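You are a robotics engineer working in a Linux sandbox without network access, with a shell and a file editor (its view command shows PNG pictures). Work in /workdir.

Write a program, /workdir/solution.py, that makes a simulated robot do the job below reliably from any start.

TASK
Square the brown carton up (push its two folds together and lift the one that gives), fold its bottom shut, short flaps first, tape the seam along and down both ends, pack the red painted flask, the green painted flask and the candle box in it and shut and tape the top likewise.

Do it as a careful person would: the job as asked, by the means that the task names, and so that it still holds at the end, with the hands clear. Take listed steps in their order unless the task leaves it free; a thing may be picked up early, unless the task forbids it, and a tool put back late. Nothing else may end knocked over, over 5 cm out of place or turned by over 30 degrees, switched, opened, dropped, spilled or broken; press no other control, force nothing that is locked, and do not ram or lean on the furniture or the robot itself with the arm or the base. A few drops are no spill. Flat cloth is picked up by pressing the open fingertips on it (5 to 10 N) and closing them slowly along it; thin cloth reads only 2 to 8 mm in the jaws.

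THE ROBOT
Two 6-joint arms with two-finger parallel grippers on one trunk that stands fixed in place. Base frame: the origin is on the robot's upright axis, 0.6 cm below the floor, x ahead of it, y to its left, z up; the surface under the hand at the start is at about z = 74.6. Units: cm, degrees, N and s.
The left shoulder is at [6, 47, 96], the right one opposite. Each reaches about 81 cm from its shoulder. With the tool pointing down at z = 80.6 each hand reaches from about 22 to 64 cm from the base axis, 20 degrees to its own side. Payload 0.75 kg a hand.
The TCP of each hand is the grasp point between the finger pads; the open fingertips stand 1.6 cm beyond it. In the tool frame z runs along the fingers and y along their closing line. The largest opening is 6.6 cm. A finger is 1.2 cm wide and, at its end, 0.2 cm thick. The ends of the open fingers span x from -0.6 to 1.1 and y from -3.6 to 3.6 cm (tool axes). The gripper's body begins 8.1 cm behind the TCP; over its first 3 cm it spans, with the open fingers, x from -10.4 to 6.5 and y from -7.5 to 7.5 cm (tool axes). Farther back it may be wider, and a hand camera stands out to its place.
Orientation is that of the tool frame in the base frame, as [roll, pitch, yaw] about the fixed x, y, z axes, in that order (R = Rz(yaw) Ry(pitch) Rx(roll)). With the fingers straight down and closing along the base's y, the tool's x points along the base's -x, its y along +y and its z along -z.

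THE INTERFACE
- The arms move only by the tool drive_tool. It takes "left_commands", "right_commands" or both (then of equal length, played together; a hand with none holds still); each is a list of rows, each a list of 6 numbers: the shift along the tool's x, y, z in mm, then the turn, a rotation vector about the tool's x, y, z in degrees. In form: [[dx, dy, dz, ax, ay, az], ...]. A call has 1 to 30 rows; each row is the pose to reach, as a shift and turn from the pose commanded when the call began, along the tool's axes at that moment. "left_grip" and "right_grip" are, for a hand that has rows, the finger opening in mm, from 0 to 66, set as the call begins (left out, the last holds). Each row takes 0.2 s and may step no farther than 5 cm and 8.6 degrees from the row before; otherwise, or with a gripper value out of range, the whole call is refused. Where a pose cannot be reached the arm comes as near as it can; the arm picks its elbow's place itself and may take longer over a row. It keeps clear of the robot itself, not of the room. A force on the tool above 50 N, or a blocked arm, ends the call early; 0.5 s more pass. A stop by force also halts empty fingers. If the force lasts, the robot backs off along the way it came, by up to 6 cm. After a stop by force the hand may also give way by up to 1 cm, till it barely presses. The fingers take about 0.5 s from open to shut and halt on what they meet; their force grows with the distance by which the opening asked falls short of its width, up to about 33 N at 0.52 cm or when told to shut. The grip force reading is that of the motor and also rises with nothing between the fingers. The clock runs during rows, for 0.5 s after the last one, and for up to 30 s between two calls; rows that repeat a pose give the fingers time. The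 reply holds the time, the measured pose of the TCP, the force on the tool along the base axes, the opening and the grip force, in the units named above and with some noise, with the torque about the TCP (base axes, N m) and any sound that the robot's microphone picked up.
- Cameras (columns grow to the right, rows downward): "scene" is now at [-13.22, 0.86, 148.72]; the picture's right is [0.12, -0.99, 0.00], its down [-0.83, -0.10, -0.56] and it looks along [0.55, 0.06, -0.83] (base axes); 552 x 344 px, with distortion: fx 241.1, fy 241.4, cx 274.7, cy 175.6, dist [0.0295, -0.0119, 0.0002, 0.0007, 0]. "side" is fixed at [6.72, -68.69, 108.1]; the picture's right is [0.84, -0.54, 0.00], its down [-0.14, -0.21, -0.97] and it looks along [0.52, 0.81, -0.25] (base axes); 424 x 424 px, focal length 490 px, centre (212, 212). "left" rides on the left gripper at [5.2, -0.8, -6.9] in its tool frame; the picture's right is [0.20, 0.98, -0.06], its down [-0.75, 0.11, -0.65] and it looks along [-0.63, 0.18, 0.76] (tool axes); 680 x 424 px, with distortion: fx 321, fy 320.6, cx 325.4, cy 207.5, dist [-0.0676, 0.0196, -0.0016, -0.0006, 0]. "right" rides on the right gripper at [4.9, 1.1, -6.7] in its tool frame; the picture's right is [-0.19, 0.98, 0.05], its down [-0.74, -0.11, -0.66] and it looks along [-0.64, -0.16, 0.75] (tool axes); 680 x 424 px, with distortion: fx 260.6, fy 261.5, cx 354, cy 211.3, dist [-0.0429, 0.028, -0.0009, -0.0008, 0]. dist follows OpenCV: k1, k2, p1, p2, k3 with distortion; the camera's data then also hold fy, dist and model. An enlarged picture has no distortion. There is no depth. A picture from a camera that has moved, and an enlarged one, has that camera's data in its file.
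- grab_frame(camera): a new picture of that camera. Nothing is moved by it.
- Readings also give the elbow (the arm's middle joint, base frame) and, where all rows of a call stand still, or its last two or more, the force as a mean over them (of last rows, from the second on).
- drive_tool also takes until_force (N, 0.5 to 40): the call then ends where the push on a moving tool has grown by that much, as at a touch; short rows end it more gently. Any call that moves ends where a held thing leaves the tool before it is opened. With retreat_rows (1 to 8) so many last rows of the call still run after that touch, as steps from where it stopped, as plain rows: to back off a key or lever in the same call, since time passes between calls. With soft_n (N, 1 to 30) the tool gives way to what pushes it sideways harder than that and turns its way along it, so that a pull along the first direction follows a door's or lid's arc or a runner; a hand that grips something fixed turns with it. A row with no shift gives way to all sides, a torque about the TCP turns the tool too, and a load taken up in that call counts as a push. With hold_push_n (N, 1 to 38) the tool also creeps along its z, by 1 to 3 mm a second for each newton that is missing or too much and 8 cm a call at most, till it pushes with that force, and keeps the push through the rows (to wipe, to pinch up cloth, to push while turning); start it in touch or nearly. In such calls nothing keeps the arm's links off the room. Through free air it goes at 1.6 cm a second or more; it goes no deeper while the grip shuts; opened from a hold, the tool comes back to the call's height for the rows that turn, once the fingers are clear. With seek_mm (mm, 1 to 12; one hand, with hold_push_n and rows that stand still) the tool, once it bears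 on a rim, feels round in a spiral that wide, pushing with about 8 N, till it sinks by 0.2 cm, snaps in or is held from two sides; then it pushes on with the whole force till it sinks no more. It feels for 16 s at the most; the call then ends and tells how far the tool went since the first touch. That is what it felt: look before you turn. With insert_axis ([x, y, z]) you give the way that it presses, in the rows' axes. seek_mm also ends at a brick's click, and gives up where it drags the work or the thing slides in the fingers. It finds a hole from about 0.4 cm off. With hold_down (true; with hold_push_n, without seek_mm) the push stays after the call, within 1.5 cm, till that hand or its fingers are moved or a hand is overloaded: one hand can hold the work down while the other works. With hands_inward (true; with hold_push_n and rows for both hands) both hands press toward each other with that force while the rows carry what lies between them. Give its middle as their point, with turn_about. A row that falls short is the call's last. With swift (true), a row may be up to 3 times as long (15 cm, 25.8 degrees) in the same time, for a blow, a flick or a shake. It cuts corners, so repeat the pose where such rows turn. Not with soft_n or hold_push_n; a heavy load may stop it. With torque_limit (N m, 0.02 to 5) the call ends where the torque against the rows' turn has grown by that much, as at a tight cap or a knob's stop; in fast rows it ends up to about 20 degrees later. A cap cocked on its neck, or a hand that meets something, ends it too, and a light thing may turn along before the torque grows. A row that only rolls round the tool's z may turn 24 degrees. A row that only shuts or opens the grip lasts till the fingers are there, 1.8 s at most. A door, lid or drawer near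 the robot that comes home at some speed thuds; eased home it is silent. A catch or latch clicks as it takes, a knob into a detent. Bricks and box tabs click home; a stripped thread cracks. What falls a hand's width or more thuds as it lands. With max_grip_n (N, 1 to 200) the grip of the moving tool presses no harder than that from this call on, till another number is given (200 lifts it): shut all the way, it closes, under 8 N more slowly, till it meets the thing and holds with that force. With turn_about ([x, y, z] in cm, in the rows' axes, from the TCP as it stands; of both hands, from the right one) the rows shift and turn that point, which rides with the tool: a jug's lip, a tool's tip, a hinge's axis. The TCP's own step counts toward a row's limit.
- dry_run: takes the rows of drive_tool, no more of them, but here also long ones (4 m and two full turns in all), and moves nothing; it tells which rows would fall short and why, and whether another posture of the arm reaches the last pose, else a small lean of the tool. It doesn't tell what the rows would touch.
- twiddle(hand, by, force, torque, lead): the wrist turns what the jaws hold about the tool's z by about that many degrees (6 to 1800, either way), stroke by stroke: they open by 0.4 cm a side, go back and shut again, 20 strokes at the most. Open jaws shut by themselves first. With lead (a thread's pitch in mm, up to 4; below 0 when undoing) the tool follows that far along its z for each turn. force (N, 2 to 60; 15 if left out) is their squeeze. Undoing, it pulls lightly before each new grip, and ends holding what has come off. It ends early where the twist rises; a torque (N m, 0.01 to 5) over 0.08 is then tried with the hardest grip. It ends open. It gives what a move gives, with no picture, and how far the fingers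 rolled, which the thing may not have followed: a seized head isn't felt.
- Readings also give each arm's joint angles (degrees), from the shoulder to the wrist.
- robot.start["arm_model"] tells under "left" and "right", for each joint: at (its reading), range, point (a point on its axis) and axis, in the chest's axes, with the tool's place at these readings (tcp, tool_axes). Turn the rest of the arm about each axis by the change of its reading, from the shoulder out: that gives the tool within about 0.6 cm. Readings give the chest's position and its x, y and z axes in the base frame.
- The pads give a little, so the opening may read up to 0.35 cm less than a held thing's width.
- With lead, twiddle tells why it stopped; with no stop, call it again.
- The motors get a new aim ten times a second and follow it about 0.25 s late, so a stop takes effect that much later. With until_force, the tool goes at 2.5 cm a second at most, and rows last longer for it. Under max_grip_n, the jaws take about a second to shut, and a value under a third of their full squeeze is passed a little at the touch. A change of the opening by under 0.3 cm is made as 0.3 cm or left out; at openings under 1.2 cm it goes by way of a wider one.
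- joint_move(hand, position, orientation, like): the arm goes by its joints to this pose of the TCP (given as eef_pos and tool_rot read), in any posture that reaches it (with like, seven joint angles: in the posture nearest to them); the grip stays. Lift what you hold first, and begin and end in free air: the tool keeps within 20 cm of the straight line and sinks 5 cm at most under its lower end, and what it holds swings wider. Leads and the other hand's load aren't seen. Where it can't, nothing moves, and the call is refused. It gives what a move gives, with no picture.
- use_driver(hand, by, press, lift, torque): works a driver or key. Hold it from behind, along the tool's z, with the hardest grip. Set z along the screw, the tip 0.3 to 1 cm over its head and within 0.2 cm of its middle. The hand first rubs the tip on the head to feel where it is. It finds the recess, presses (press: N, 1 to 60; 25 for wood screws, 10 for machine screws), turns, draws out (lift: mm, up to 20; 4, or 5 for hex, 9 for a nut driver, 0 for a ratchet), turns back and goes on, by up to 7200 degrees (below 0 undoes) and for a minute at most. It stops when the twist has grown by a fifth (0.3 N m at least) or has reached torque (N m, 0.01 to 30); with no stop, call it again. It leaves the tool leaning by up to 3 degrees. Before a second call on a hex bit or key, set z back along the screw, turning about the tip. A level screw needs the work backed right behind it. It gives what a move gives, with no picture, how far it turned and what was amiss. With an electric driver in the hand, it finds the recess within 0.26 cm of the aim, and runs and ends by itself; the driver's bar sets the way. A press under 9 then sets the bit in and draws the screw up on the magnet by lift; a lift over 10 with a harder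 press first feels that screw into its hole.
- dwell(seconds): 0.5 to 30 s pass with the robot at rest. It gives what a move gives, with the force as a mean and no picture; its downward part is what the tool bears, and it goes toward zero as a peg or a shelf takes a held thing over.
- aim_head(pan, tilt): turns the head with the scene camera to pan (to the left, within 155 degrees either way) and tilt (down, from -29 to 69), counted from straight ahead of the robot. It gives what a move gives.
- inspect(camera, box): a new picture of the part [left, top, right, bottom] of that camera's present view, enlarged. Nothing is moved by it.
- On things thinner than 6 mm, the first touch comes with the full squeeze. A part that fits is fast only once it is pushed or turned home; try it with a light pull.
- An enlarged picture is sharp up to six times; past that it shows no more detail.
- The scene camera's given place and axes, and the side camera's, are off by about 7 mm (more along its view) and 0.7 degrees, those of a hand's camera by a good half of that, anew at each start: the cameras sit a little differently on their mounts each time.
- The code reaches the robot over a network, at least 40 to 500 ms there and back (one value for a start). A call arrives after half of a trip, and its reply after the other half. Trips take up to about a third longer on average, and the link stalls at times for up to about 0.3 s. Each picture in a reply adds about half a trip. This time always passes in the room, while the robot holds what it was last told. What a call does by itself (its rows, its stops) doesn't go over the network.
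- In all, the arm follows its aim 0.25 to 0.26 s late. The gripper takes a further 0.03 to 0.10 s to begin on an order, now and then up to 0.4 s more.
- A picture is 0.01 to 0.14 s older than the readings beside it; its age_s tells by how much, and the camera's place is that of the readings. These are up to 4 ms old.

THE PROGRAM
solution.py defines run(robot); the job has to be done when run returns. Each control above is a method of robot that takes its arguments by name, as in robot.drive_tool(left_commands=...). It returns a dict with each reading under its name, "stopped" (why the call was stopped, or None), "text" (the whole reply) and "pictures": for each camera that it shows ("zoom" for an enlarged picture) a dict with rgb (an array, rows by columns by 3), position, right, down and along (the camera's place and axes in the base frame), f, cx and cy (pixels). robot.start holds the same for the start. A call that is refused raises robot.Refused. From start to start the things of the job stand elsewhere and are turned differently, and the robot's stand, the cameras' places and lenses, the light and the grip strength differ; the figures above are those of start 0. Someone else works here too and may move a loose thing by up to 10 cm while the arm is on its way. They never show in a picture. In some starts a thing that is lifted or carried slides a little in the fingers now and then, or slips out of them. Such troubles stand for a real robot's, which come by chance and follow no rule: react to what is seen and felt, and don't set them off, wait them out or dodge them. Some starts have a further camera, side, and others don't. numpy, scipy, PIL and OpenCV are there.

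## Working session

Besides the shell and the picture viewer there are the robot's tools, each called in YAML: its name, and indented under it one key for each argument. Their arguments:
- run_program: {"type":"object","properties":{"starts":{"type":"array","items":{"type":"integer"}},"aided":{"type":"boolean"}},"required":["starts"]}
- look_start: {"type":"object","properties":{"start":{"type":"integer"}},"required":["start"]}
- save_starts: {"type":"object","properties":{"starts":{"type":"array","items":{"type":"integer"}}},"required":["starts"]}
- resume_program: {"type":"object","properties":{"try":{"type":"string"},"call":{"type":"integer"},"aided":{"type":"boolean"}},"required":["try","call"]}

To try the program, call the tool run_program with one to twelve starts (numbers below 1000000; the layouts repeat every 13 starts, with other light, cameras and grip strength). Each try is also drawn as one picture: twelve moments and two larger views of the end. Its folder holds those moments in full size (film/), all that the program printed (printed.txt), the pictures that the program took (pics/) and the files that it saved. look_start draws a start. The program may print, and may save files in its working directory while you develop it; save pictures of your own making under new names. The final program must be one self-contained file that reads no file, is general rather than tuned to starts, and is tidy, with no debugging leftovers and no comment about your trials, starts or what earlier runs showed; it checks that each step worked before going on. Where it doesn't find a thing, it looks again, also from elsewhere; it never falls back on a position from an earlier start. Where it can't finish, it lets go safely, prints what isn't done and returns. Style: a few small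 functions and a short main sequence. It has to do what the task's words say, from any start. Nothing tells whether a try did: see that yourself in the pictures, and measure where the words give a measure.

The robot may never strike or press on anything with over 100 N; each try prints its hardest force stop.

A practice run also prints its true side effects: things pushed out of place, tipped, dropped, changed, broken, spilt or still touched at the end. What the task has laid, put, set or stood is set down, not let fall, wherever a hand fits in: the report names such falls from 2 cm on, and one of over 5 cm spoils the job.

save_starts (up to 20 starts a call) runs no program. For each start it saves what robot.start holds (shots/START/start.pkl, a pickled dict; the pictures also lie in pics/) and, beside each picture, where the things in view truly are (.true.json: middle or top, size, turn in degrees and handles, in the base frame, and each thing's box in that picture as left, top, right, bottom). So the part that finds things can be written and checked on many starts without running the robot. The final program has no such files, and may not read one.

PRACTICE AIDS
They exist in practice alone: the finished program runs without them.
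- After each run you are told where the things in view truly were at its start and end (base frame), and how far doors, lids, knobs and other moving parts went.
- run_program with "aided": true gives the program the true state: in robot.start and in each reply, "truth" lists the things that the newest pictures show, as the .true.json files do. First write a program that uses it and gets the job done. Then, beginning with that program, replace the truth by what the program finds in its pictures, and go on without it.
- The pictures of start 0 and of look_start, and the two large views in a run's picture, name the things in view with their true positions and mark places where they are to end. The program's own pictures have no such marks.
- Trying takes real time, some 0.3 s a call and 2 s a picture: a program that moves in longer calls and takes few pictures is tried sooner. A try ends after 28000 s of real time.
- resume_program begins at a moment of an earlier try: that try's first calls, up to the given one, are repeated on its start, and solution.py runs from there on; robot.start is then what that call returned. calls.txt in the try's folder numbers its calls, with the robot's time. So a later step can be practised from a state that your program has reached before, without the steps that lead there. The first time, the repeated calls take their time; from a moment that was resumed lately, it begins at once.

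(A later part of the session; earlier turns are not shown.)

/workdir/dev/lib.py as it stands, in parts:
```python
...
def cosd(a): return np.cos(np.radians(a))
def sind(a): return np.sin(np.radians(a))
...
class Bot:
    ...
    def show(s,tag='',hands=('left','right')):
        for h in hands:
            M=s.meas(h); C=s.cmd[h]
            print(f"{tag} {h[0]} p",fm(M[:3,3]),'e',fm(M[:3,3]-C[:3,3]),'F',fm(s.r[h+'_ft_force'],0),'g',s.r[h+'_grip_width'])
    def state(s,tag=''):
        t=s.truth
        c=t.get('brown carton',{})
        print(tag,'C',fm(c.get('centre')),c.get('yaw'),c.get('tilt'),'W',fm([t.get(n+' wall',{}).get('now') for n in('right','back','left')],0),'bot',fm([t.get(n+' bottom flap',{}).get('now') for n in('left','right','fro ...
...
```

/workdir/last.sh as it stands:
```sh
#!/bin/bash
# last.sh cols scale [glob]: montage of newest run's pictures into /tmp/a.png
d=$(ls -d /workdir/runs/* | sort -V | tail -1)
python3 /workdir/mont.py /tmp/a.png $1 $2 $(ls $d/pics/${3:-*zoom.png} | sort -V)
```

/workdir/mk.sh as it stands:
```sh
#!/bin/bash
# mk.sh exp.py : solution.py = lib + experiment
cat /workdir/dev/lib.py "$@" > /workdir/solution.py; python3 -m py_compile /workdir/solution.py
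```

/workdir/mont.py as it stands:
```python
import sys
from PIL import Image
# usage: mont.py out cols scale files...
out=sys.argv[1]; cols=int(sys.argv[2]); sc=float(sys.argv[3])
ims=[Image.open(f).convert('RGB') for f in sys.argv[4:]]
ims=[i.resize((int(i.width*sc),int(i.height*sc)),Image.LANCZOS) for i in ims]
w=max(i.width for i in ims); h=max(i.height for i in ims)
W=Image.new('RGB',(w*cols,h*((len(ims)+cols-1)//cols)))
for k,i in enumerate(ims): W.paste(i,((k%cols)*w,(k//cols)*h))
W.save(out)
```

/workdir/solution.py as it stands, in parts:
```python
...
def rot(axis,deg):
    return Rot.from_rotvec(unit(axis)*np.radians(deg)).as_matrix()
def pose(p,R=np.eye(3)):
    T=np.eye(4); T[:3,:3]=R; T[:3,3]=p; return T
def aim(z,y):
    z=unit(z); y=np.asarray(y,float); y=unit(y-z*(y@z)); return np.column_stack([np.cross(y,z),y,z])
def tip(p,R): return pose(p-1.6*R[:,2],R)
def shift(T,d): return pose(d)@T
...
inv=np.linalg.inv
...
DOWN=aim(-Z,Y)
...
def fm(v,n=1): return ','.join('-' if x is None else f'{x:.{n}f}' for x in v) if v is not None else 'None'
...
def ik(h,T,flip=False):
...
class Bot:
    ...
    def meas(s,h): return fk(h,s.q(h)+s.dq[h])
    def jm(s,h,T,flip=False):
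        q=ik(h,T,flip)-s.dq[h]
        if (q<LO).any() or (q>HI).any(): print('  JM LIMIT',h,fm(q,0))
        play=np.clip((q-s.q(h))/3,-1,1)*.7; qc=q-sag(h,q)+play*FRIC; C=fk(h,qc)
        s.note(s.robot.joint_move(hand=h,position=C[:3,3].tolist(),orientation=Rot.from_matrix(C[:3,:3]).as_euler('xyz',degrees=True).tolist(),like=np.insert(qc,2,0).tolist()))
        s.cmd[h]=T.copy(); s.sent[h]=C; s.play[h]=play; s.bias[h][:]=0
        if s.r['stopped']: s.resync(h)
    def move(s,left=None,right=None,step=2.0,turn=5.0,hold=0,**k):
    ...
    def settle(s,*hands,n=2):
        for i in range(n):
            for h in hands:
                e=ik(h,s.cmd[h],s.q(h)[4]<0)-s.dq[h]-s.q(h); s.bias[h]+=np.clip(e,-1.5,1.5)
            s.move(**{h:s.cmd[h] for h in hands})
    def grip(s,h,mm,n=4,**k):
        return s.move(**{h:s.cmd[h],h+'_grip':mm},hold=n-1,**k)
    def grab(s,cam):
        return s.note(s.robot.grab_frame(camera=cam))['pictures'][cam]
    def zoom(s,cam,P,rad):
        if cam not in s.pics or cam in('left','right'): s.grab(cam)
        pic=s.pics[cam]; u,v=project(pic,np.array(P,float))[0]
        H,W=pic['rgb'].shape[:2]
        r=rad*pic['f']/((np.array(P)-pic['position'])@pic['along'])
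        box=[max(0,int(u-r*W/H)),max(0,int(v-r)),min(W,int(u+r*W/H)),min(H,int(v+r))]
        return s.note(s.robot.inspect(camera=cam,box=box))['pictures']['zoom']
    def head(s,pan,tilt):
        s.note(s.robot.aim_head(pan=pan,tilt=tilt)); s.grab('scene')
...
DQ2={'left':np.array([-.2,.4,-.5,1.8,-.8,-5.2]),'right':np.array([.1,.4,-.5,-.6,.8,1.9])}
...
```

run_program:
  starts: [2]
  aided: true

```text
start 2: the program ran to its end; ended at 55 s after 34 calls; force stops 0; side effects: carton left is still touched; tape gun is still touched; picture: runs/009_start2/film.png
truly, at the start (base frame, cm): brown carton middle [45.2, -2.1, 75.1], turned -90.0 degrees; red painted flask middle [49.3, 22.9, 77.1], turned 73.0 degrees; brown carton inside top [41.2, -2.1, 82.8], turned -90.0 degrees; green painted flask middle [41.1, 27.8, 77.1], turned -84.0 degrees; candle box middle [57.5, 23.0, 77.0], turned -122.0 degrees; order tray middle [49.0, 24.3, 75.8], turned -99.0 degrees; brown carton back bottom flap middle [36.7, -17.1, 76.0], turned to 0.0 degrees (shut 90.0, open 0.0); brown carton front bottom flap middle [36.8, -2.1, 75.1], turned to 0.0 degrees (shut 90.0, open 0.0); brown carton left bottom flap middle [37.2, 0.4, 75.8], turned to 0.0 degrees (shut 90.0, open 0.0); brown carton right bottom flap middle [37.1, -19.6, 75.4], turned to -0.0 degrees (shut 90.0, open 0.0); brown carton back wall middle [45.1, -17.1, 76.0], turned to 178.0 degrees (shut 90.0, open 0.0); brown carton left wall middle [45.2, 0.4, 75.8], turned to 2.0 degrees (shut 90.0, open 0.0); brown carton back top flap middle [53.5, -17.2, 76.0], turned to 0.0 degrees (shut 90.0, open 0.0); brown carton left top flap middle [53.2, 0.3, 75.8], turned to 0.0 degrees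 (shut 90.0, open 0.0); brown carton front top flap middle [53.6, -2.2, 75.1], turned to 0.0 degrees (shut 90.0, open 0.0); checked cloth middle [71.2, 49.9, 77.0], its own corners [[78.0, 49.3, 78.0], [76.5, 41.9, 75.1], [77.1, 43.8, 77.8], [67.5, 60.9, 75.0]], 22% lying open
truly, at the end (base frame, cm): brown carton middle [45.4, -2.5, 75.1], turned -90.0 degrees; red painted flask middle [49.3, 22.9, 77.1], turned 73.0 degrees; brown carton inside top [41.5, -2.4, 82.8], turned -90.0 degrees; green painted flask middle [41.1, 27.8, 77.1], turned -84.0 degrees; candle box middle [57.5, 23.0, 77.0], turned -122.0 degrees; brown carton left wall middle [45.4, 0.1, 75.7], turned to 2.0 degrees (shut 90.0, open 0.0); red tape gun middle [43.2, -15.9, 97.8], turned 89.0 degrees; brown carton left bottom flap middle [37.4, 0.1, 75.7], turned to 0.0 degrees (shut 90.0, open 0.0); brown carton left top flap middle [53.4, 0.0, 75.7], turned to 0.0 degrees (shut 90.0, open 0.0); brown carton front bottom flap middle [37.0, -2.4, 75.1], turned to 0.0 degrees (shut 90.0, open 0.0); brown carton front top flap middle [53.8, -2.5, 75.1], turned to 0.0 degrees (shut 90.0, open 0.0); brown carton back wall middle [45.4, -17.4, 76.0], turned to 178.0 degrees (shut 90.0, open 0.0); order tray middle [49.0, 24.3, 75.8], turned -99.0 degrees; brown carton back bottom flap middle [37.0, -17.4, 76.0], turned to 0.0 degrees (shut 90.0, open 0.0); brown carton back top flap middle [53.8, -17.5, 76.0], turned to 0.5 degrees (shut 90.0, open 0.0); brown carton right bottom flap middle [37.4, -19.9, 75.4], turned to -0.0 degrees (shut 90.0, open 0.0)
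truly, parts that move: brown carton back bottom flap turns from 90 (shut) to 0 (open) degrees: 0 at the start, 0 to 0 on the way, 0 at the end; brown carton front bottom flap turns from 90 (shut) to 0 (open) degrees: 0 at the start, 0 to 0 on the way, 0 at the end; brown carton left bottom flap turns from 90 (shut) to 0 (open) degrees: 0 at the start, 0 to 0 on the way, 0 at the end; brown carton right bottom flap turns from 90 (shut) to 0 (open) degrees: -0 at the start, -0 to -0 on the way, -0 at the end; brown carton back wall turns from 90 (shut) to 0 (open) degrees: 178 at the start, 178 to 178 on the way, 178 at the end; brown carton left wall turns from 90 (shut) to 0 (open) degrees: 2 at the start, 2 to 2 on the way, 2 at the end; brown carton back top flap turns from 90 (shut) to 0 (open) degrees: 0 at the start, 0 to 0.5 on the way, 0.5 at the end; brown carton left top flap turns from 90 (shut) to 0 (open) degrees: 0 at the start, 0 to 0 on the way, 0 at the end
 l p 45.0,3.4,77.2 e 0.0,-0.2,0.5 F -4,5,11 g 6.59
 r p 42.6,-43.1,77.9 e -0.2,-0.1,-0.3 F 2,0,4 g 5.0
lift gun -9.0 30 in tool c -4.1,1.8,2.3 h 3.9,-0.0,-2.2 foot 80.2 e -0.2,-0.2,-0.3 F 1,-1,-9 T 0.1,0.1,0.1 g 2.2
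10,42,72,94,81,66 22,22,146,111,86,-34
press gun 93.0 116 in tool c -4.4,1.6,2.2 h 4.2,0.1,-1.7 foot 75.4 e 0.5,0.1,1.3 F -8,-1,7 T 0.1,0.5,-0.0 g 2.2
roll gun 90.0 117 in tool c -4.3,1.5,2.3 h 4.2,0.0,-1.8 foot 75.6 e 0.8,-0.1,1.3 F 7,1,-1 T 0.2,0.2,-0.1 g 2.2
up gun 92.0 115 in tool c -4.3,1.6,2.3 h 4.2,0.1,-1.7 foot 77.4 e 0.3,0.0,-0.3 F 9,1,-10 T 0.0,0.1,0.0 g 2.2
press gun 140.0 112 in tool c -4.2,1.7,2.3 h 4.3,0.1,-1.7 foot 69.5 e 0.3,0.1,0.7 F -11,-2,2 T -0.1,0.3,0.0 g 2.2
roll gun 139.0 112 in tool c -4.3,1.6,2.4 h 4.2,0.1,-1.6 foot 69.5 e 0.5,-0.1,0.7 F 9,2,-5 T -0.1,0.1,-0.1 g 2.2
up gun 140.0 111 in tool c -4.3,1.6,2.3 h 4.2,0.1,-1.7 foot 71.2 e 0.3,0.1,-0.3 F 11,2,-12 T 0.1,-0.1,0.1 g 2.2
roll back gun 44.0 113 in tool c -4.2,1.6,2.4 h 4.1,-0.0,-1.8 foot 75.3 e 0.4,0.3,0.7 F -5,-0,5 T 0.5,-0.1,0.1 g 2.2
roll gun 43.0 113 in tool c -4.2,1.6,2.4 h 4.1,-0.1,-1.8 foot 75.3 e 0.7,-0.0,0.6 F 6,2,-5 T 0.0,-0.1,-0.1 g 2.2
away gun 89.0 117 in tool c -4.3,1.7,2.4 h 4.0,0.0,-1.8 foot 82.7 e 0.2,0.1,-0.0 F 1,0,-10 T 0.1,0.1,0.1 g 2.2
 C 45.4,-2.5,75.1 -90.0 0 W 2,178,2 bot 0,-0,0,0 top 0,-0,0,0
```

```bash
cd /workdir; ./last.sh 4 0.75
```

```text
(no output)
```

View /tmp/a.png

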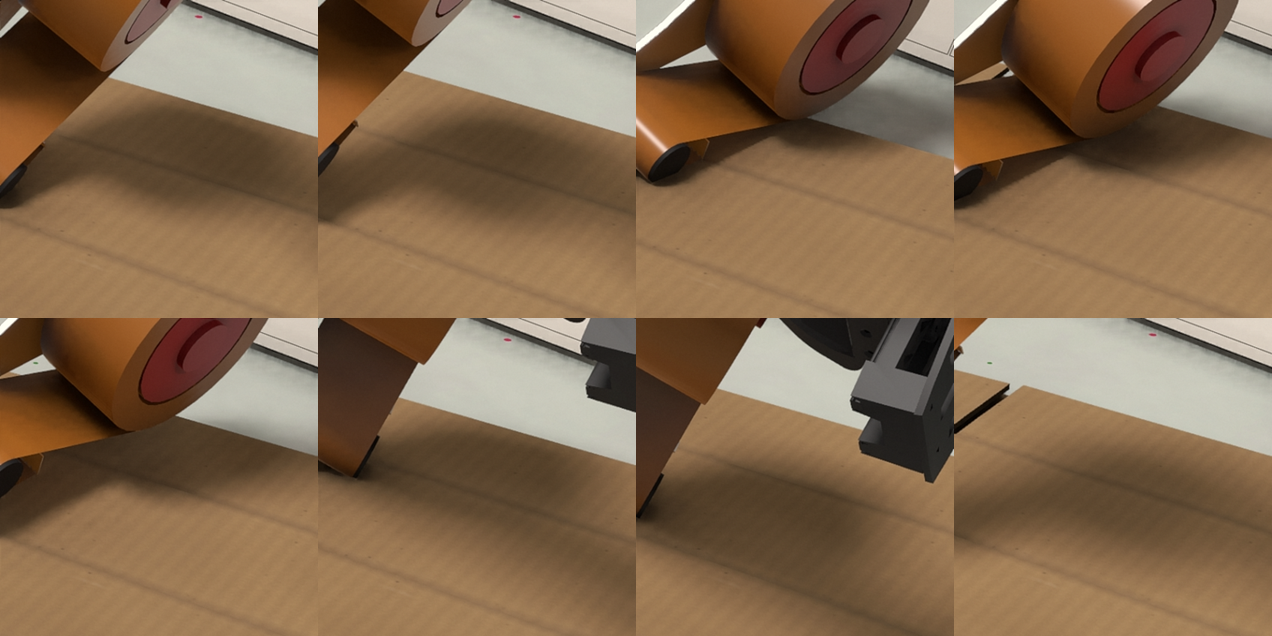

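```bash
cd /workdir; cat > dev/gunlib.py <<'E'
def gun(b,tag):
    g=b.truth['red tape gun']; M=inv(b.meas('right')@inv(GRIP))
    c=(M@np.r_[g['centre'],1])[:3]; h=(M@np.r_[g['handles'][0],1])[:3]
    print(tag,'gun tilt',g['tilt'],'slip c',fm(c),'h',fm(h-[-9.3,-1.87,0]),'e',fm(b.meas('right')[:3,3]-b.cmd['right'][:3,3]),'F',fm(b.r['right_ft_force'],0),'T',fm(b.r['right_wrist_torque'],1),'g',b.r['right_grip_width'])
GRIP=pose([-4.6,-1.87,.4],rot(Y,-27)@DOWN)
ROLLER=np.array([14.15,-5.05,0])
def pick_gun(b,c,yaw):
    G=pose(c,rot(Z,yaw))@GRIP
    b.jm('right',shift(G,12*Z))
    b.move(right=shift(G,2*Z),right_grip=50); b.move(right=shift(G,.3*Z),step=.7)
    b.grip('right',0)
    b.move(right=shift(G,15*Z),step=1); b.grab('right'); gun(b,'lift')
def at(p,lean=0,d=-X):
    R=rot(np.cross(Z,d),lean)@np.c_[-Z,-d,np.cross(Z,d)]
    return pose(np.array(p,float)-R@ROLLER,R)@GRIP
E
cat > dev/e6.py <<'E'
def run(robot):
    b=Bot(robot,DQ2)
    b.head(-10,50)
    pick_gun(b,[47.0,-41.7,77.8],-9)
    RL=aim(-Y*.4-Z,X); b.jm('left',tip(np.array([45,3,85.]),RL))
    b.move(left=tip(np.array([45,3,77.]),RL)); b.move(left=tip(np.array([45,3,75.2]),RL),step=.7)
    print(fm(ik('right',at([54,-18,84])),0),fm(ik('right',at([38,-18,77],45)),0))
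    b.jm('right',at([49,-18,84])); b.settle('right')
    def look(tag,p):
        b.zoom('side',p,7); gun(b,tag)
E
sed -n '/at(\[49,-18,78.5/,$p' solution.py >> dev/e6.py
./mk.sh dev/gunlib.py dev/e6.py
```

```text
(no output)
```

run_program:
  starts: [2]
  aided: true

```text
start 2: the program ran to its end; ended at 58 s after 36 calls; force stops 0; side effects: carton left is still touched; tape gun is still touched; picture: runs/010_start2/film.png
truly, at the start (base frame, cm): brown carton middle [45.2, -2.1, 75.1], turned -90.0 degrees; red painted flask middle [49.3, 22.9, 77.1], turned 73.0 degrees; brown carton inside top [41.2, -2.1, 82.8], turned -90.0 degrees; green painted flask middle [41.1, 27.8, 77.1], turned -84.0 degrees; candle box middle [57.5, 23.0, 77.0], turned -122.0 degrees; order tray middle [49.0, 24.3, 75.8], turned -99.0 degrees; brown carton back bottom flap middle [36.7, -17.1, 76.0], turned to 0.0 degrees (shut 90.0, open 0.0); brown carton front bottom flap middle [36.8, -2.1, 75.1], turned to 0.0 degrees (shut 90.0, open 0.0); brown carton left bottom flap middle [37.2, 0.4, 75.8], turned to 0.0 degrees (shut 90.0, open 0.0); brown carton right bottom flap middle [37.1, -19.6, 75.4], turned to -0.0 degrees (shut 90.0, open 0.0); brown carton back wall middle [45.1, -17.1, 76.0], turned to 178.0 degrees (shut 90.0, open 0.0); brown carton left wall middle [45.2, 0.4, 75.8], turned to 2.0 degrees (shut 90.0, open 0.0); brown carton back top flap middle [53.5, -17.2, 76.0], turned to 0.0 degrees (shut 90.0, open 0.0); brown carton left top flap middle [53.2, 0.3, 75.8], turned to 0.0 degrees (shut 90.0, open 0.0); brown carton front top flap middle [53.6, -2.2, 75.1], turned to 0.0 degrees (shut 90.0, open 0.0); checked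 cloth middle [71.2, 49.9, 77.0], its own corners [[78.0, 49.3, 78.0], [76.5, 41.9, 75.1], [77.1, 43.8, 77.8], [67.5, 60.9, 75.0]], 22% lying open
truly, at the end (base frame, cm): brown carton middle [45.4, -2.5, 75.1], turned -90.0 degrees; red painted flask middle [49.3, 22.9, 77.1], turned 73.0 degrees; brown carton inside top [41.5, -2.5, 82.8], turned -90.0 degrees; green painted flask middle [41.1, 27.8, 77.1], turned -84.0 degrees; candle box middle [57.5, 23.0, 77.0], turned -122.0 degrees; brown carton left wall middle [45.4, 0.0, 75.7], turned to 2.0 degrees (shut 90.0, open 0.0); red tape gun middle [42.6, -18.0, 98.5], turned -89.0 degrees; brown carton left bottom flap middle [37.4, 0.1, 75.7], turned to 0.0 degrees (shut 90.0, open 0.0); brown carton left top flap middle [53.4, 0.0, 75.7], turned to 0.0 degrees (shut 90.0, open 0.0); brown carton front bottom flap middle [37.0, -2.5, 75.1], turned to 0.0 degrees (shut 90.0, open 0.0); brown carton front top flap middle [53.8, -2.5, 75.1], turned to 0.0 degrees (shut 90.0, open 0.0); order tray middle [49.0, 24.3, 75.8], turned -99.0 degrees; brown carton back wall middle [45.4, -17.5, 76.0], turned to 178.0 degrees (shut 90.0, open 0.0); brown carton back bottom flap middle [37.0, -17.4, 76.0], turned to 0.4 degrees (shut 90.0, open 0.0); brown carton back top flap middle [53.8, -17.5, 76.0], turned to 0.0 degrees (shut 90.0, open 0.0); brown carton right bottom flap middle [37.4, -20.0, 75.4], turned to -0.0 degrees (shut 90.0, open 0.0)
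truly, parts that move: brown carton back bottom flap turns from 90 (shut) to 0 (open) degrees: 0 at the start, 0 to 0.4 on the way, 0.4 at the end; brown carton front bottom flap turns from 90 (shut) to 0 (open) degrees: 0 at the start, 0 to 0 on the way, 0 at the end; brown carton left bottom flap turns from 90 (shut) to 0 (open) degrees: 0 at the start, 0 to 0 on the way, 0 at the end; brown carton right bottom flap turns from 90 (shut) to 0 (open) degrees: -0 at the start, -0 to -0 on the way, -0 at the end; brown carton back wall turns from 90 (shut) to 0 (open) degrees: 178 at the start, 178 to 178 on the way, 178 at the end; brown carton left wall turns from 90 (shut) to 0 (open) degrees: 2 at the start, 2 to 2 on the way, 2 at the end; brown carton back top flap turns from 90 (shut) to 0 (open) degrees: 0 at the start, 0 to 0 on the way, 0 at the end; brown carton left top flap turns from 90 (shut) to 0 (open) degrees: 0 at the start, 0 to 0 on the way, 0 at the end
lift gun tilt 1 slip c 0.3,0.0,0.1 h 0.3,0.1,-0.1 e -0.2,-0.1,-0.4 F 3,0,-11 T -0.0,0.2,0.1 g 2.2
12,37,62,64,75,87 36,-1,156,138,51,-31
press gun tilt 90 slip c 0.3,-0.3,0.1 h 0.3,0.0,-0.3 e 0.7,0.1,2.1 F 3,-2,13 T -0.1,0.7,0.2 g 2.2
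roll gun tilt 90 slip c 0.3,-0.3,0.1 h 0.2,-0.0,-0.2 e 0.8,0.1,2.2 F 7,0,8 T 0.3,0.4,0.1 g 2.2
up gun tilt 87 slip c 0.3,-0.3,0.1 h 0.3,0.0,-0.3 e 0.1,-0.1,-0.5 F 8,3,-8 T 0.0,0.0,-0.2 g 2.2
  LIMIT right 10,74,14,69,96,127 10,63,33,68,91,116
  LIMIT right 10,74,14,69,96,126 10,74,14,69,96,127
  TXT right hand out of reach, approached as far as the arm can: row 6 (row 6: joint 2 at its end (1 is at the shoulder); short by 1.1 cm and 1.0 degrees)
press gun tilt 88 slip c 0.3,-0.1,0.0 h 0.3,0.2,-0.4 e 0.0,0.1,1.9 F -5,-2,2 T 0.1,0.1,0.1 g 2.2
roll gun tilt 88 slip c 0.3,-0.3,0.0 h 0.2,0.1,-0.3 e 0.0,0.1,1.1 F 15,3,-5 T -0.0,0.4,0.2 g 2.2
up gun tilt 88 slip c 0.3,-0.2,0.0 h 0.2,0.1,-0.3 e -0.1,0.1,0.5 F 15,4,-9 T 0.1,-0.2,-0.1 g 2.2
roll back gun tilt 89 slip c 0.2,-0.2,0.1 h 0.2,-0.0,-0.3 e -0.0,0.4,1.5 F -6,-0,5 T -0.0,-0.2,-0.2 g 2.2
roll gun tilt 88 slip c 0.2,-0.3,0.2 h 0.2,-0.1,-0.2 e 0.2,-0.0,1.5 F 6,2,-3 T 0.2,-0.2,0.1 g 2.2
away gun tilt 88 slip c 0.3,-0.2,0.1 h 0.2,0.0,-0.3 e -0.3,0.1,0.6 F -7,-2,-5 T 0.0,0.0,-0.2 g 2.2
 C 45.4,-2.5,75.1 -90.0 0 W -,178,2 bot 0,-0,0,0 top 0,-0,0,0
```

```bash
cd /workdir; ./last.sh 4 0.75
```

```text
(no output)
```

View /tmp/a.png

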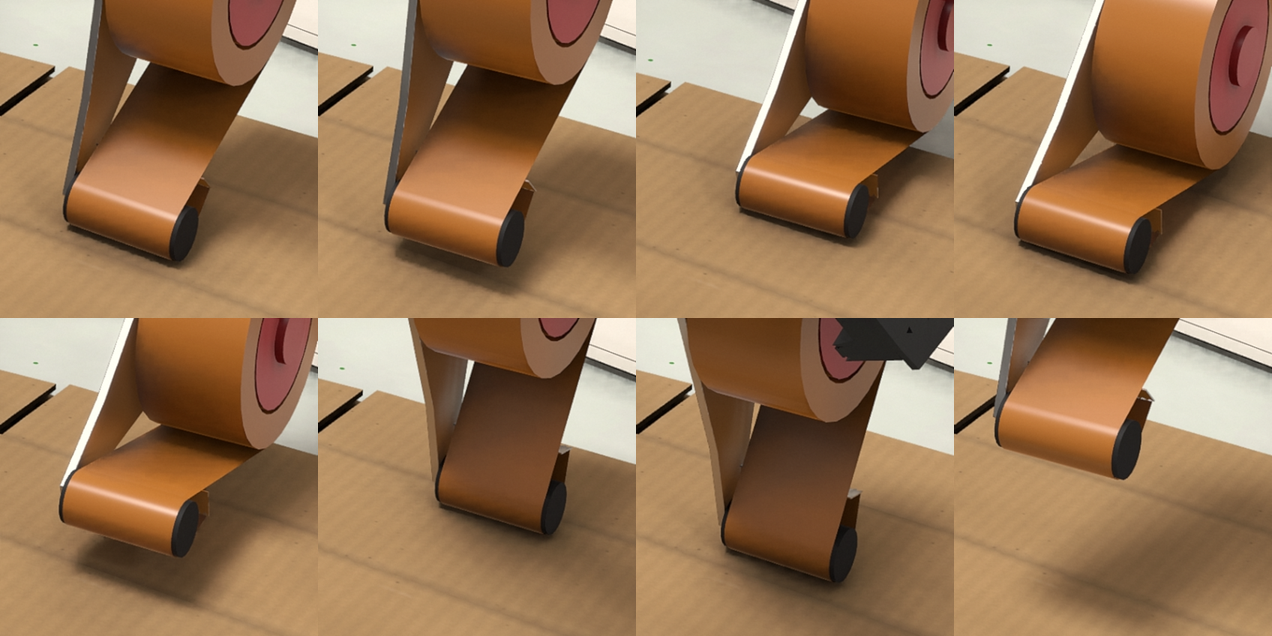

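```bash
cd /workdir
cat > dev/e2.py <<'E'
def run(robot):
    b=Bot(robot,DQ2)
    t=b.truth['brown carton']; c=np.array(t['centre']); c[2]=t['foot_top_z'][0]
    u=rot(Z,t['yaw'])@X; v=np.cross(Z,u)
    P=lambda a,bb,z: c+a*u+bb*v+z*Z
    b.head(0,52)
    RL=lambda a:aim(u*sind(a)-Z*cosd(a),v); RR=lambda a:aim(-u*sind(a)-Z*cosd(a),-v)
    b.jm('left',tip(P(-12.5,0,15),RL(22))); b.jm('right',tip(P(27.5,0,15),RR(25)))
    b.move(left=tip(P(-11.5,0,3),RL(22)),right=tip(P(27,0,3),RR(25)),left_grip=50,right_grip=50)
    b.move(left=tip(P(-11.5,0,.2),RL(22)),right=tip(P(27,0,.7),RR(25)),step=.5); b.show()
    b.move(right=tip(P(23.5,0,.7),RR(25)),step=.5); b.show()
    def look(tag): b.zoom('side',P(5,0,8),19); b.state(tag)
    look(0)
    def R(a,ex,sh=0): return tip(P(10.6+14.4*cosd(a)+ex+sh,0,.7+13.5*sind(a)),RR(min(25+a*.6,70)))
    def L(a,sh=0): return tip(P(-11.5+sh,0,.2+max(0,a-20)/40),RL(min(22+a*.6,50)))
    for a,sh in((10,0),(20,0),(40,2),(60,5),(90,7)):
        b.move(right=R(a,-2 if a<30 else -1,sh),left=L(a,sh),step=.7); b.show(a)
        look(a)
    b.move(right=[R(70,3,5),R(40,3,2)],step=1)
    look('rel')
    robot.dwell(seconds=10); look('rel')
E
./mk.sh dev/e2.py
```

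```text
(no output)
```

run_program:
  starts: [2]
  aided: true

```text
start 2: the program ran to its end; ended at 36 s after 22 calls; force stops 0; side effects: carton right is still touched; picture: runs/011_start2/film.png
truly, at the start (base frame, cm): brown carton middle [45.2, -2.1, 75.1], turned -90.0 degrees; red painted flask middle [49.3, 22.9, 77.1], turned 73.0 degrees; brown carton inside top [41.2, -2.1, 82.8], turned -90.0 degrees; green painted flask middle [41.1, 27.8, 77.1], turned -84.0 degrees; candle box middle [57.5, 23.0, 77.0], turned -122.0 degrees; order tray middle [49.0, 24.3, 75.8], turned -99.0 degrees; brown carton back bottom flap middle [36.7, -17.1, 76.0], turned to 0.0 degrees (shut 90.0, open 0.0); brown carton front bottom flap middle [36.8, -2.1, 75.1], turned to 0.0 degrees (shut 90.0, open 0.0); brown carton left bottom flap middle [37.2, 0.4, 75.8], turned to 0.0 degrees (shut 90.0, open 0.0); brown carton right bottom flap middle [37.1, -19.6, 75.4], turned to -0.0 degrees (shut 90.0, open 0.0); brown carton back wall middle [45.1, -17.1, 76.0], turned to 178.0 degrees (shut 90.0, open 0.0); brown carton left wall middle [45.2, 0.4, 75.8], turned to 2.0 degrees (shut 90.0, open 0.0); brown carton back top flap middle [53.5, -17.2, 76.0], turned to 0.0 degrees (shut 90.0, open 0.0); brown carton left top flap middle [53.2, 0.3, 75.8], turned to 0.0 degrees (shut 90.0, open 0.0); brown carton front top flap middle [53.6, -2.2, 75.1], turned to 0.0 degrees (shut 90.0, open 0.0); checked cloth middle [71.2, 49.9, 77.0], its own corners [[78.0, 49.3, 78.0], [76.5, 41.9, 75.1], [77.1, 43.8, 77.8], [67.5, 60.9, 75.0]], 22% lying open
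truly, at the end (base frame, cm): brown carton middle [45.8, -7.1, 75.9], turned -90.0 degrees; red painted flask middle [49.7, 22.8, 77.1], turned 86.0 degrees; brown carton inside top [41.9, -6.5, 83.5], turned -90.0 degrees; green painted flask middle [41.1, 27.8, 77.1], turned -84.0 degrees; candle box middle [57.5, 23.0, 77.0], turned -122.0 degrees; brown carton left wall middle [45.9, -3.0, 79.9], turned to 32.4 degrees (shut 90.0, open 0.0); brown carton right wall middle [45.8, -23.2, 81.2], turned to 32.4 degrees (shut 90.0, open 0.0); brown carton left bottom flap middle [37.9, -3.0, 79.9], turned to 0.0 degrees (shut 90.0, open 0.0); brown carton right bottom flap middle [37.8, -23.1, 81.1], turned to 0.0 degrees (shut 90.0, open 0.0); brown carton back wall middle [45.8, -19.1, 85.2], turned to 147.6 degrees (shut 90.0, open 0.0); brown carton left top flap middle [53.9, -3.0, 79.9], turned to 0.1 degrees (shut 90.0, open 0.0); brown carton right top flap middle [53.8, -23.2, 81.1], turned to -0.0 degrees (shut 90.0, open 0.0); brown carton back bottom flap middle [37.4, -19.0, 85.2], turned to -0.0 degrees (shut 90.0, open 0.0); brown carton front bottom flap middle [37.5, -7.1, 75.9], turned to -0.0 degrees (shut 90.0, open 0.0); brown carton back top flap middle [54.2, -19.1, 85.2], turned to 0.0 degrees (shut 90.0, open 0.0); brown carton front top flap middle [54.2, -7.1, 75.9], turned to 1.0 degrees (shut 90.0, open 0.0)
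truly, parts that move: brown carton back bottom flap turns from 90 (shut) to 0 (open) degrees: 0 at the start, 0 to 0 on the way, -0 at the end; brown carton front bottom flap turns from 90 (shut) to 0 (open) degrees: 0 at the start, 0 to 0 on the way, -0 at the end; brown carton left bottom flap turns from 90 (shut) to 0 (open) degrees: 0 at the start, 0 to 0 on the way, 0 at the end; brown carton right bottom flap turns from 90 (shut) to 0 (open) degrees: -0 at the start, -0 to -0 on the way, 0 at the end; brown carton back wall turns from 90 (shut) to 0 (open) degrees: 178 at the start, 147.4 to 178 on the way, 147.6 at the end; brown carton left wall turns from 90 (shut) to 0 (open) degrees: 2 at the start, 2 to 32.6 on the way, 32.4 at the end; brown carton back top flap turns from 90 (shut) to 0 (open) degrees: 0 at the start, 0 to 0 on the way, 0 at the end; brown carton left top flap turns from 90 (shut) to 0 (open) degrees: 0 at the start, 0 to 0.1 on the way, 0.1 at the end
 l p 44.9,10.1,76.4 e -0.3,0.1,-0.1 F -4,4,14 g 4.82
 r p 44.9,-29.8,76.8 e -0.3,-0.0,-0.3 F -3,-0,2 g 5.0
 l p 44.9,10.0,76.5 e -0.3,0.0,-0.1 F -4,4,12 g 4.82
 r p 45.2,-26.4,76.8 e 0.0,-0.2,-0.3 F -5,-4,3 g 5.0
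0 C 45.2,-0.5,75.1 -90.0 0 W 2,178,2 bot 0,-0,0,0 top 0,-,0,0
10 l p 45.4,10.4,76.5 e 0.2,0.3,-0.0 F 6,-3,-2 g 5.0
10 r p 45.2,-26.2,79.1 e 0.0,-0.4,-0.3 F 7,-0,-6 g 5.0
10 C 45.8,-0.2,75.8 -90.0 3 W 2,178,2 bot 0,-0,0,0 top 0,-,0,0
20 l p 45.6,10.7,76.5 e 0.4,0.4,0.1 F 5,1,2 g 5.04
20 r p 45.3,-25.9,81.3 e 0.1,-0.8,-0.2 F 6,0,-5 g 5.0
20 C 45.9,0.0,76.6 -90.0 7 W 2,178,2 bot 0,-0,0,0 top 0,-,0,0
40 l p 45.9,9.7,76.5 e 0.7,1.2,-0.2 F -1,5,6 g 5.04
40 r p 45.4,-26.6,85.2 e 0.2,-0.7,-0.1 F 8,-2,-4 g 5.0
40 C 46.2,-1.1,77.9 -90.0 14 W 2,178,2 bot 0,-0,0,0 top 0,-,0,0
60 l p 47.2,8.7,76.4 e 2.0,3.1,-0.7 F -14,26,12 g 5.15
60 r p 45.9,-27.0,87.9 e 0.7,-1.7,-0.2 F 2,-8,4 g 5.0
60 C 47.3,-2.0,78.5 -91.0 18 W 4,176,4 bot 0,-0,0,0 top 0,-,0,0
90 l p 45.4,3.8,77.6 e 0.2,0.2,-0.3 F -5,4,3 g 5.0
90 r p 45.3,-20.3,89.5 e 0.1,-0.1,-0.2 F -6,-2,2 g 5.0
90 C 45.8,-6.6,81.0 -90.0 24 W 32,148,32 bot -0,-0,-0,-0 top 0,-0,1,0
rel C 45.8,-7.1,75.9 -90.0 4 W 32,148,32 bot 0,0,-0,-0 top 0,-0,1,0
rel C 45.8,-7.1,75.9 -90.0 4 W 32,148,32 bot 0,0,-0,-0 top 0,-0,1,0
```

```bash
cd /workdir; ./last.sh 4 0.75
```

```text
(no output)
```

View /tmp/a.png

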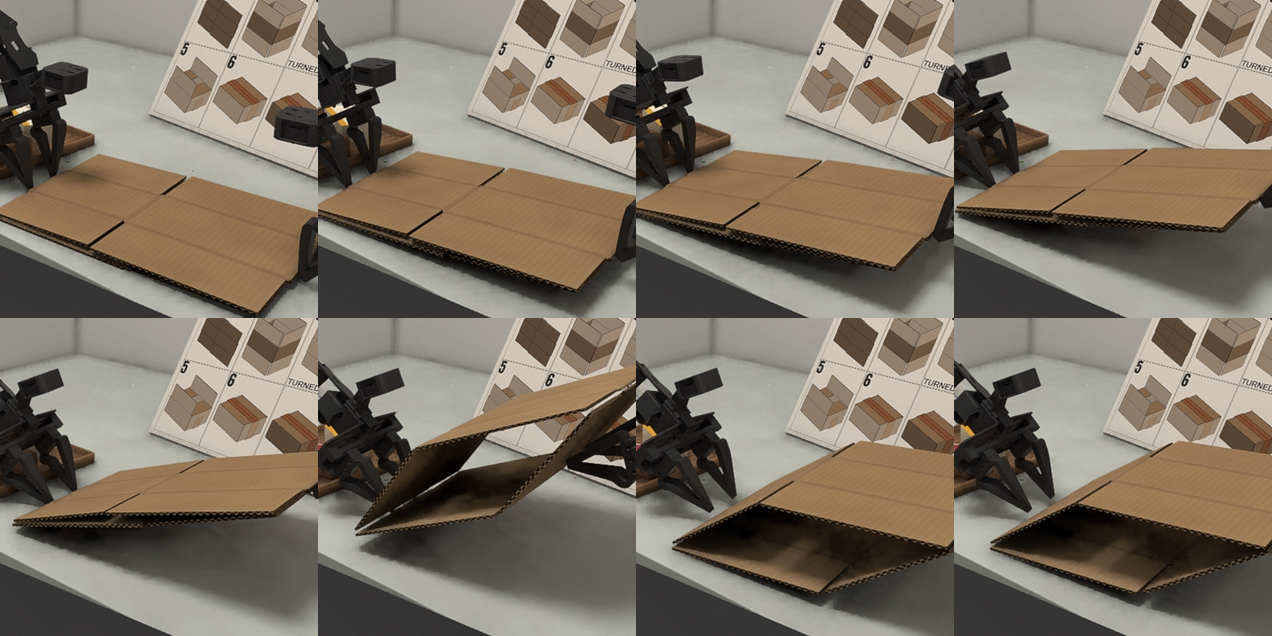

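```bash
cd /workdir; cat > dev/e2.py <<'E'
def run(robot):
    b=Bot(robot,DQ2)
    t=b.truth['brown carton']; c=np.array(t['centre']); c[2]=t['foot_top_z'][0]
    u=rot(Z,t['yaw'])@X; v=np.cross(Z,u)
    P=lambda a,bb,z: c+a*u+bb*v+z*Z
    b.head(0,52)
    RL=lambda a:aim(u*sind(a)-Z*cosd(a),-v); RR=lambda a:aim(-u*sind(a)-Z*cosd(a),-v)
    b.jm('left',tip(P(-12,0,15),RL(20))); b.jm('right',tip(P(27.5,0,15),RR(18)))
    b.move(left=tip(P(-11.3,0,3),RL(20)),right=tip(P(27,0,3),RR(18)),left_grip=50,right_grip=50)
    b.move(left=tip(P(-11.3,0,.35),RL(20)),right=tip(P(27,0,.7),RR(18)),step=.5); b.show()
    b.move(right=tip(P(23.7,0,.7),RR(18)),step=.5); b.show()
    def look(tag): b.zoom('side',P(5,0,8),21); b.state(tag)
    def R(a,ex): return tip(P(10.9+15*cosd(a)+ex+min(a,45)/60,0,.7+15*sind(a)-min(a,45)/20),RR(max(18-a*.4,0)))
    def L(a): k=np.clip((a-55)/25,0,1); return tip(P(-11.3+k*.3,0,.35+2*k),RL(20+18*k))
    for a in(8,20,35,55,70,80,90):
        b.move(right=R(a,-2 if a<10 else -.5),left=L(a),step=.5); b.show(a)
        look(a)
    b.move(right=shift(R(90,0),4*u),left=shift(L(90),-2*u+3*Z),step=1)
    look('rel')
E
./mk.sh dev/e2.py
```

```text
(no output)
```

run_program:
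  starts: [2]
  aided: true

```text
start 2: the program ran to its end; ended at 30 s after 23 calls; force stops 0; side effects: none; picture: runs/012_start2/film.png
truly, at the start (base frame, cm): brown carton middle [45.2, -2.1, 75.1], turned -90.0 degrees; red painted flask middle [49.3, 22.9, 77.1], turned 73.0 degrees; brown carton inside top [41.2, -2.1, 82.8], turned -90.0 degrees; green painted flask middle [41.1, 27.8, 77.1], turned -84.0 degrees; candle box middle [57.5, 23.0, 77.0], turned -122.0 degrees; order tray middle [49.0, 24.3, 75.8], turned -99.0 degrees; brown carton back bottom flap middle [36.7, -17.1, 76.0], turned to 0.0 degrees (shut 90.0, open 0.0); brown carton front bottom flap middle [36.8, -2.1, 75.1], turned to 0.0 degrees (shut 90.0, open 0.0); brown carton left bottom flap middle [37.2, 0.4, 75.8], turned to 0.0 degrees (shut 90.0, open 0.0); brown carton right bottom flap middle [37.1, -19.6, 75.4], turned to -0.0 degrees (shut 90.0, open 0.0); brown carton back wall middle [45.1, -17.1, 76.0], turned to 178.0 degrees (shut 90.0, open 0.0); brown carton left wall middle [45.2, 0.4, 75.8], turned to 2.0 degrees (shut 90.0, open 0.0); brown carton back top flap middle [53.5, -17.2, 76.0], turned to 0.0 degrees (shut 90.0, open 0.0); brown carton left top flap middle [53.2, 0.3, 75.8], turned to 0.0 degrees (shut 90.0, open 0.0); brown carton front top flap middle [53.6, -2.2, 75.1], turned to 0.0 degrees (shut 90.0, open 0.0); checked cloth middle [71.2, 49.9, 77.0], its own corners [[78.0, 49.3, 78.0], [76.5, 41.9, 75.1], [77.1, 43.8, 77.8], [67.5, 60.9, 75.0]], 22% lying open
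truly, at the end (base frame, cm): brown carton middle [45.2, -1.2, 75.1], turned -90.0 degrees; red painted flask middle [49.3, 22.9, 77.1], turned 73.0 degrees; brown carton inside top [41.3, -1.2, 82.8], turned -90.0 degrees; green painted flask middle [41.1, 27.8, 77.1], turned -84.0 degrees; candle box middle [57.5, 23.0, 77.0], turned -122.0 degrees; brown carton left wall middle [45.3, 1.3, 75.8], turned to 2.0 degrees (shut 90.0, open 0.0); brown carton back wall middle [45.1, -16.2, 76.0], turned to 178.0 degrees (shut 90.0, open 0.0); order tray middle [49.0, 24.3, 75.8], turned -99.0 degrees; brown carton left bottom flap middle [37.3, 1.4, 75.8], turned to 0.0 degrees (shut 90.0, open 0.0); brown carton right wall middle [45.1, -18.7, 75.4], turned to 2.0 degrees (shut 90.0, open 0.0); brown carton left top flap middle [53.2, 1.2, 75.8], turned to 0.0 degrees (shut 90.0, open 0.0); brown carton back top flap middle [53.5, -16.3, 76.0], turned to 0.0 degrees (shut 90.0, open 0.0); brown carton back bottom flap middle [36.7, -16.1, 76.0], turned to 0.0 degrees (shut 90.0, open 0.0); brown carton right top flap middle [53.1, -18.8, 75.4], turned to -0.0 degrees (shut 90.0, open 0.0); brown carton right bottom flap middle [37.1, -18.6, 75.4], turned to -0.0 degrees (shut 90.0, open 0.0); brown carton front bottom flap middle [36.8, -1.1, 75.1], turned to 0.0 degrees (shut 90.0, open 0.0)
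truly, parts that move: brown carton back bottom flap turns from 90 (shut) to 0 (open) degrees: 0 at the start, 0 to 0 on the way, 0 at the end; brown carton front bottom flap turns from 90 (shut) to 0 (open) degrees: 0 at the start, 0 to 0 on the way, 0 at the end; brown carton left bottom flap turns from 90 (shut) to 0 (open) degrees: 0 at the start, 0 to 0 on the way, 0 at the end; brown carton right bottom flap turns from 90 (shut) to 0 (open) degrees: -0 at the start, -0 to -0 on the way, -0 at the end; brown carton back wall turns from 90 (shut) to 0 (open) degrees: 178 at the start, 178 to 178 on the way, 178 at the end; brown carton left wall turns from 90 (shut) to 0 (open) degrees: 2 at the start, 2 to 2 on the way, 2 at the end; brown carton back top flap turns from 90 (shut) to 0 (open) degrees: 0 at the start, 0 to 0 on the way, 0 at the end; brown carton left top flap turns from 90 (shut) to 0 (open) degrees: 0 at the start, 0 to 0 on the way, 0 at the end
 l p 44.9,9.7,76.5 e -0.3,-0.0,-0.2 F 1,1,2 g 5.0
 r p 45.0,-29.7,76.9 e -0.2,-0.1,-0.2 F 1,-0,4 g 5.0
 l p 45.1,9.9,76.4 e -0.1,0.2,-0.3 F -2,2,2 g 5.0
 r p 45.4,-26.9,76.8 e 0.2,-0.6,-0.3 F -6,-4,2 g 5.0
8 l p 45.1,10.0,76.4 e -0.1,0.3,-0.3 F -1,0,4 g 5.0
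8 r p 45.3,-26.5,78.8 e 0.1,-0.1,-0.1 F -0,-1,-5 g 5.0
8 C 45.2,-1.1,75.1 -90.0 0 W 2,178,2 bot 0,-0,-0,0 top 0,-,-0,0
20 l p 45.1,10.0,76.4 e -0.1,0.3,-0.3 F -1,1,2 g 5.0
20 r p 45.2,-27.4,81.2 e 0.0,-0.2,-0.1 F 1,0,-5 g 5.0
20 C 45.2,-1.1,75.1 -90.0 0 W 2,178,2 bot 0,-0,-0,0 top 0,-,-0,0
35 l p 45.1,10.0,76.4 e -0.1,0.3,-0.3 F -1,2,3 g 5.0
35 r p 45.2,-25.6,84.0 e 0.0,-0.1,-0.1 F 1,1,-5 g 5.0
35 C 45.2,-1.1,75.1 -90.0 0 W 2,178,2 bot 0,-0,-0,0 top 0,-0,-0,0
55 l p 45.1,9.9,76.4 e -0.1,0.2,-0.3 F -1,2,2 g 5.0
55 r p 45.3,-22.0,87.1 e 0.1,-0.1,-0.2 F -7,-4,0 g 5.0
55 C 45.2,-1.1,75.1 -90.0 0 W 2,178,2 bot 0,-0,0,0 top 0,-0,-0,0
70 l p 45.1,9.8,77.6 e -0.1,0.0,-0.3 F 8,-5,-4 g 5.0
70 r p 45.2,-18.4,88.9 e 0.0,-0.0,-0.2 F -7,-5,-0 g 5.0
70 C 45.2,-1.2,75.1 -90.0 0 W 2,178,2 bot 0,-0,0,0 top 0,-0,0,0
80 l p 45.0,9.8,78.3 e -0.2,-0.1,-0.3 F 6,-4,-6 g 5.0
80 r p 45.2,-15.9,89.6 e 0.0,-0.1,-0.1 F -7,-6,-0 g 5.0
80 C 45.2,-1.2,75.1 -90.0 0 W 2,178,2 bot 0,-0,0,0 top 0,-0,0,0
90 l p 44.9,9.9,78.2 e -0.3,-0.0,-0.3 F 5,-3,-5 g 5.0
90 r p 45.2,-13.4,89.8 e 0.0,-0.2,-0.1 F -8,-7,-1 g 5.0
90 C 45.2,-1.2,75.1 -90.0 0 W 2,178,2 bot 0,-0,0,0 top 0,-0,0,0
rel C 45.2,-1.2,75.1 -90.0 0 W 2,178,2 bot 0,-0,0,0 top 0,-0,0,0
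```

```bash
cd /workdir; ./last.sh 4 0.75
```

```text
(no output)
```

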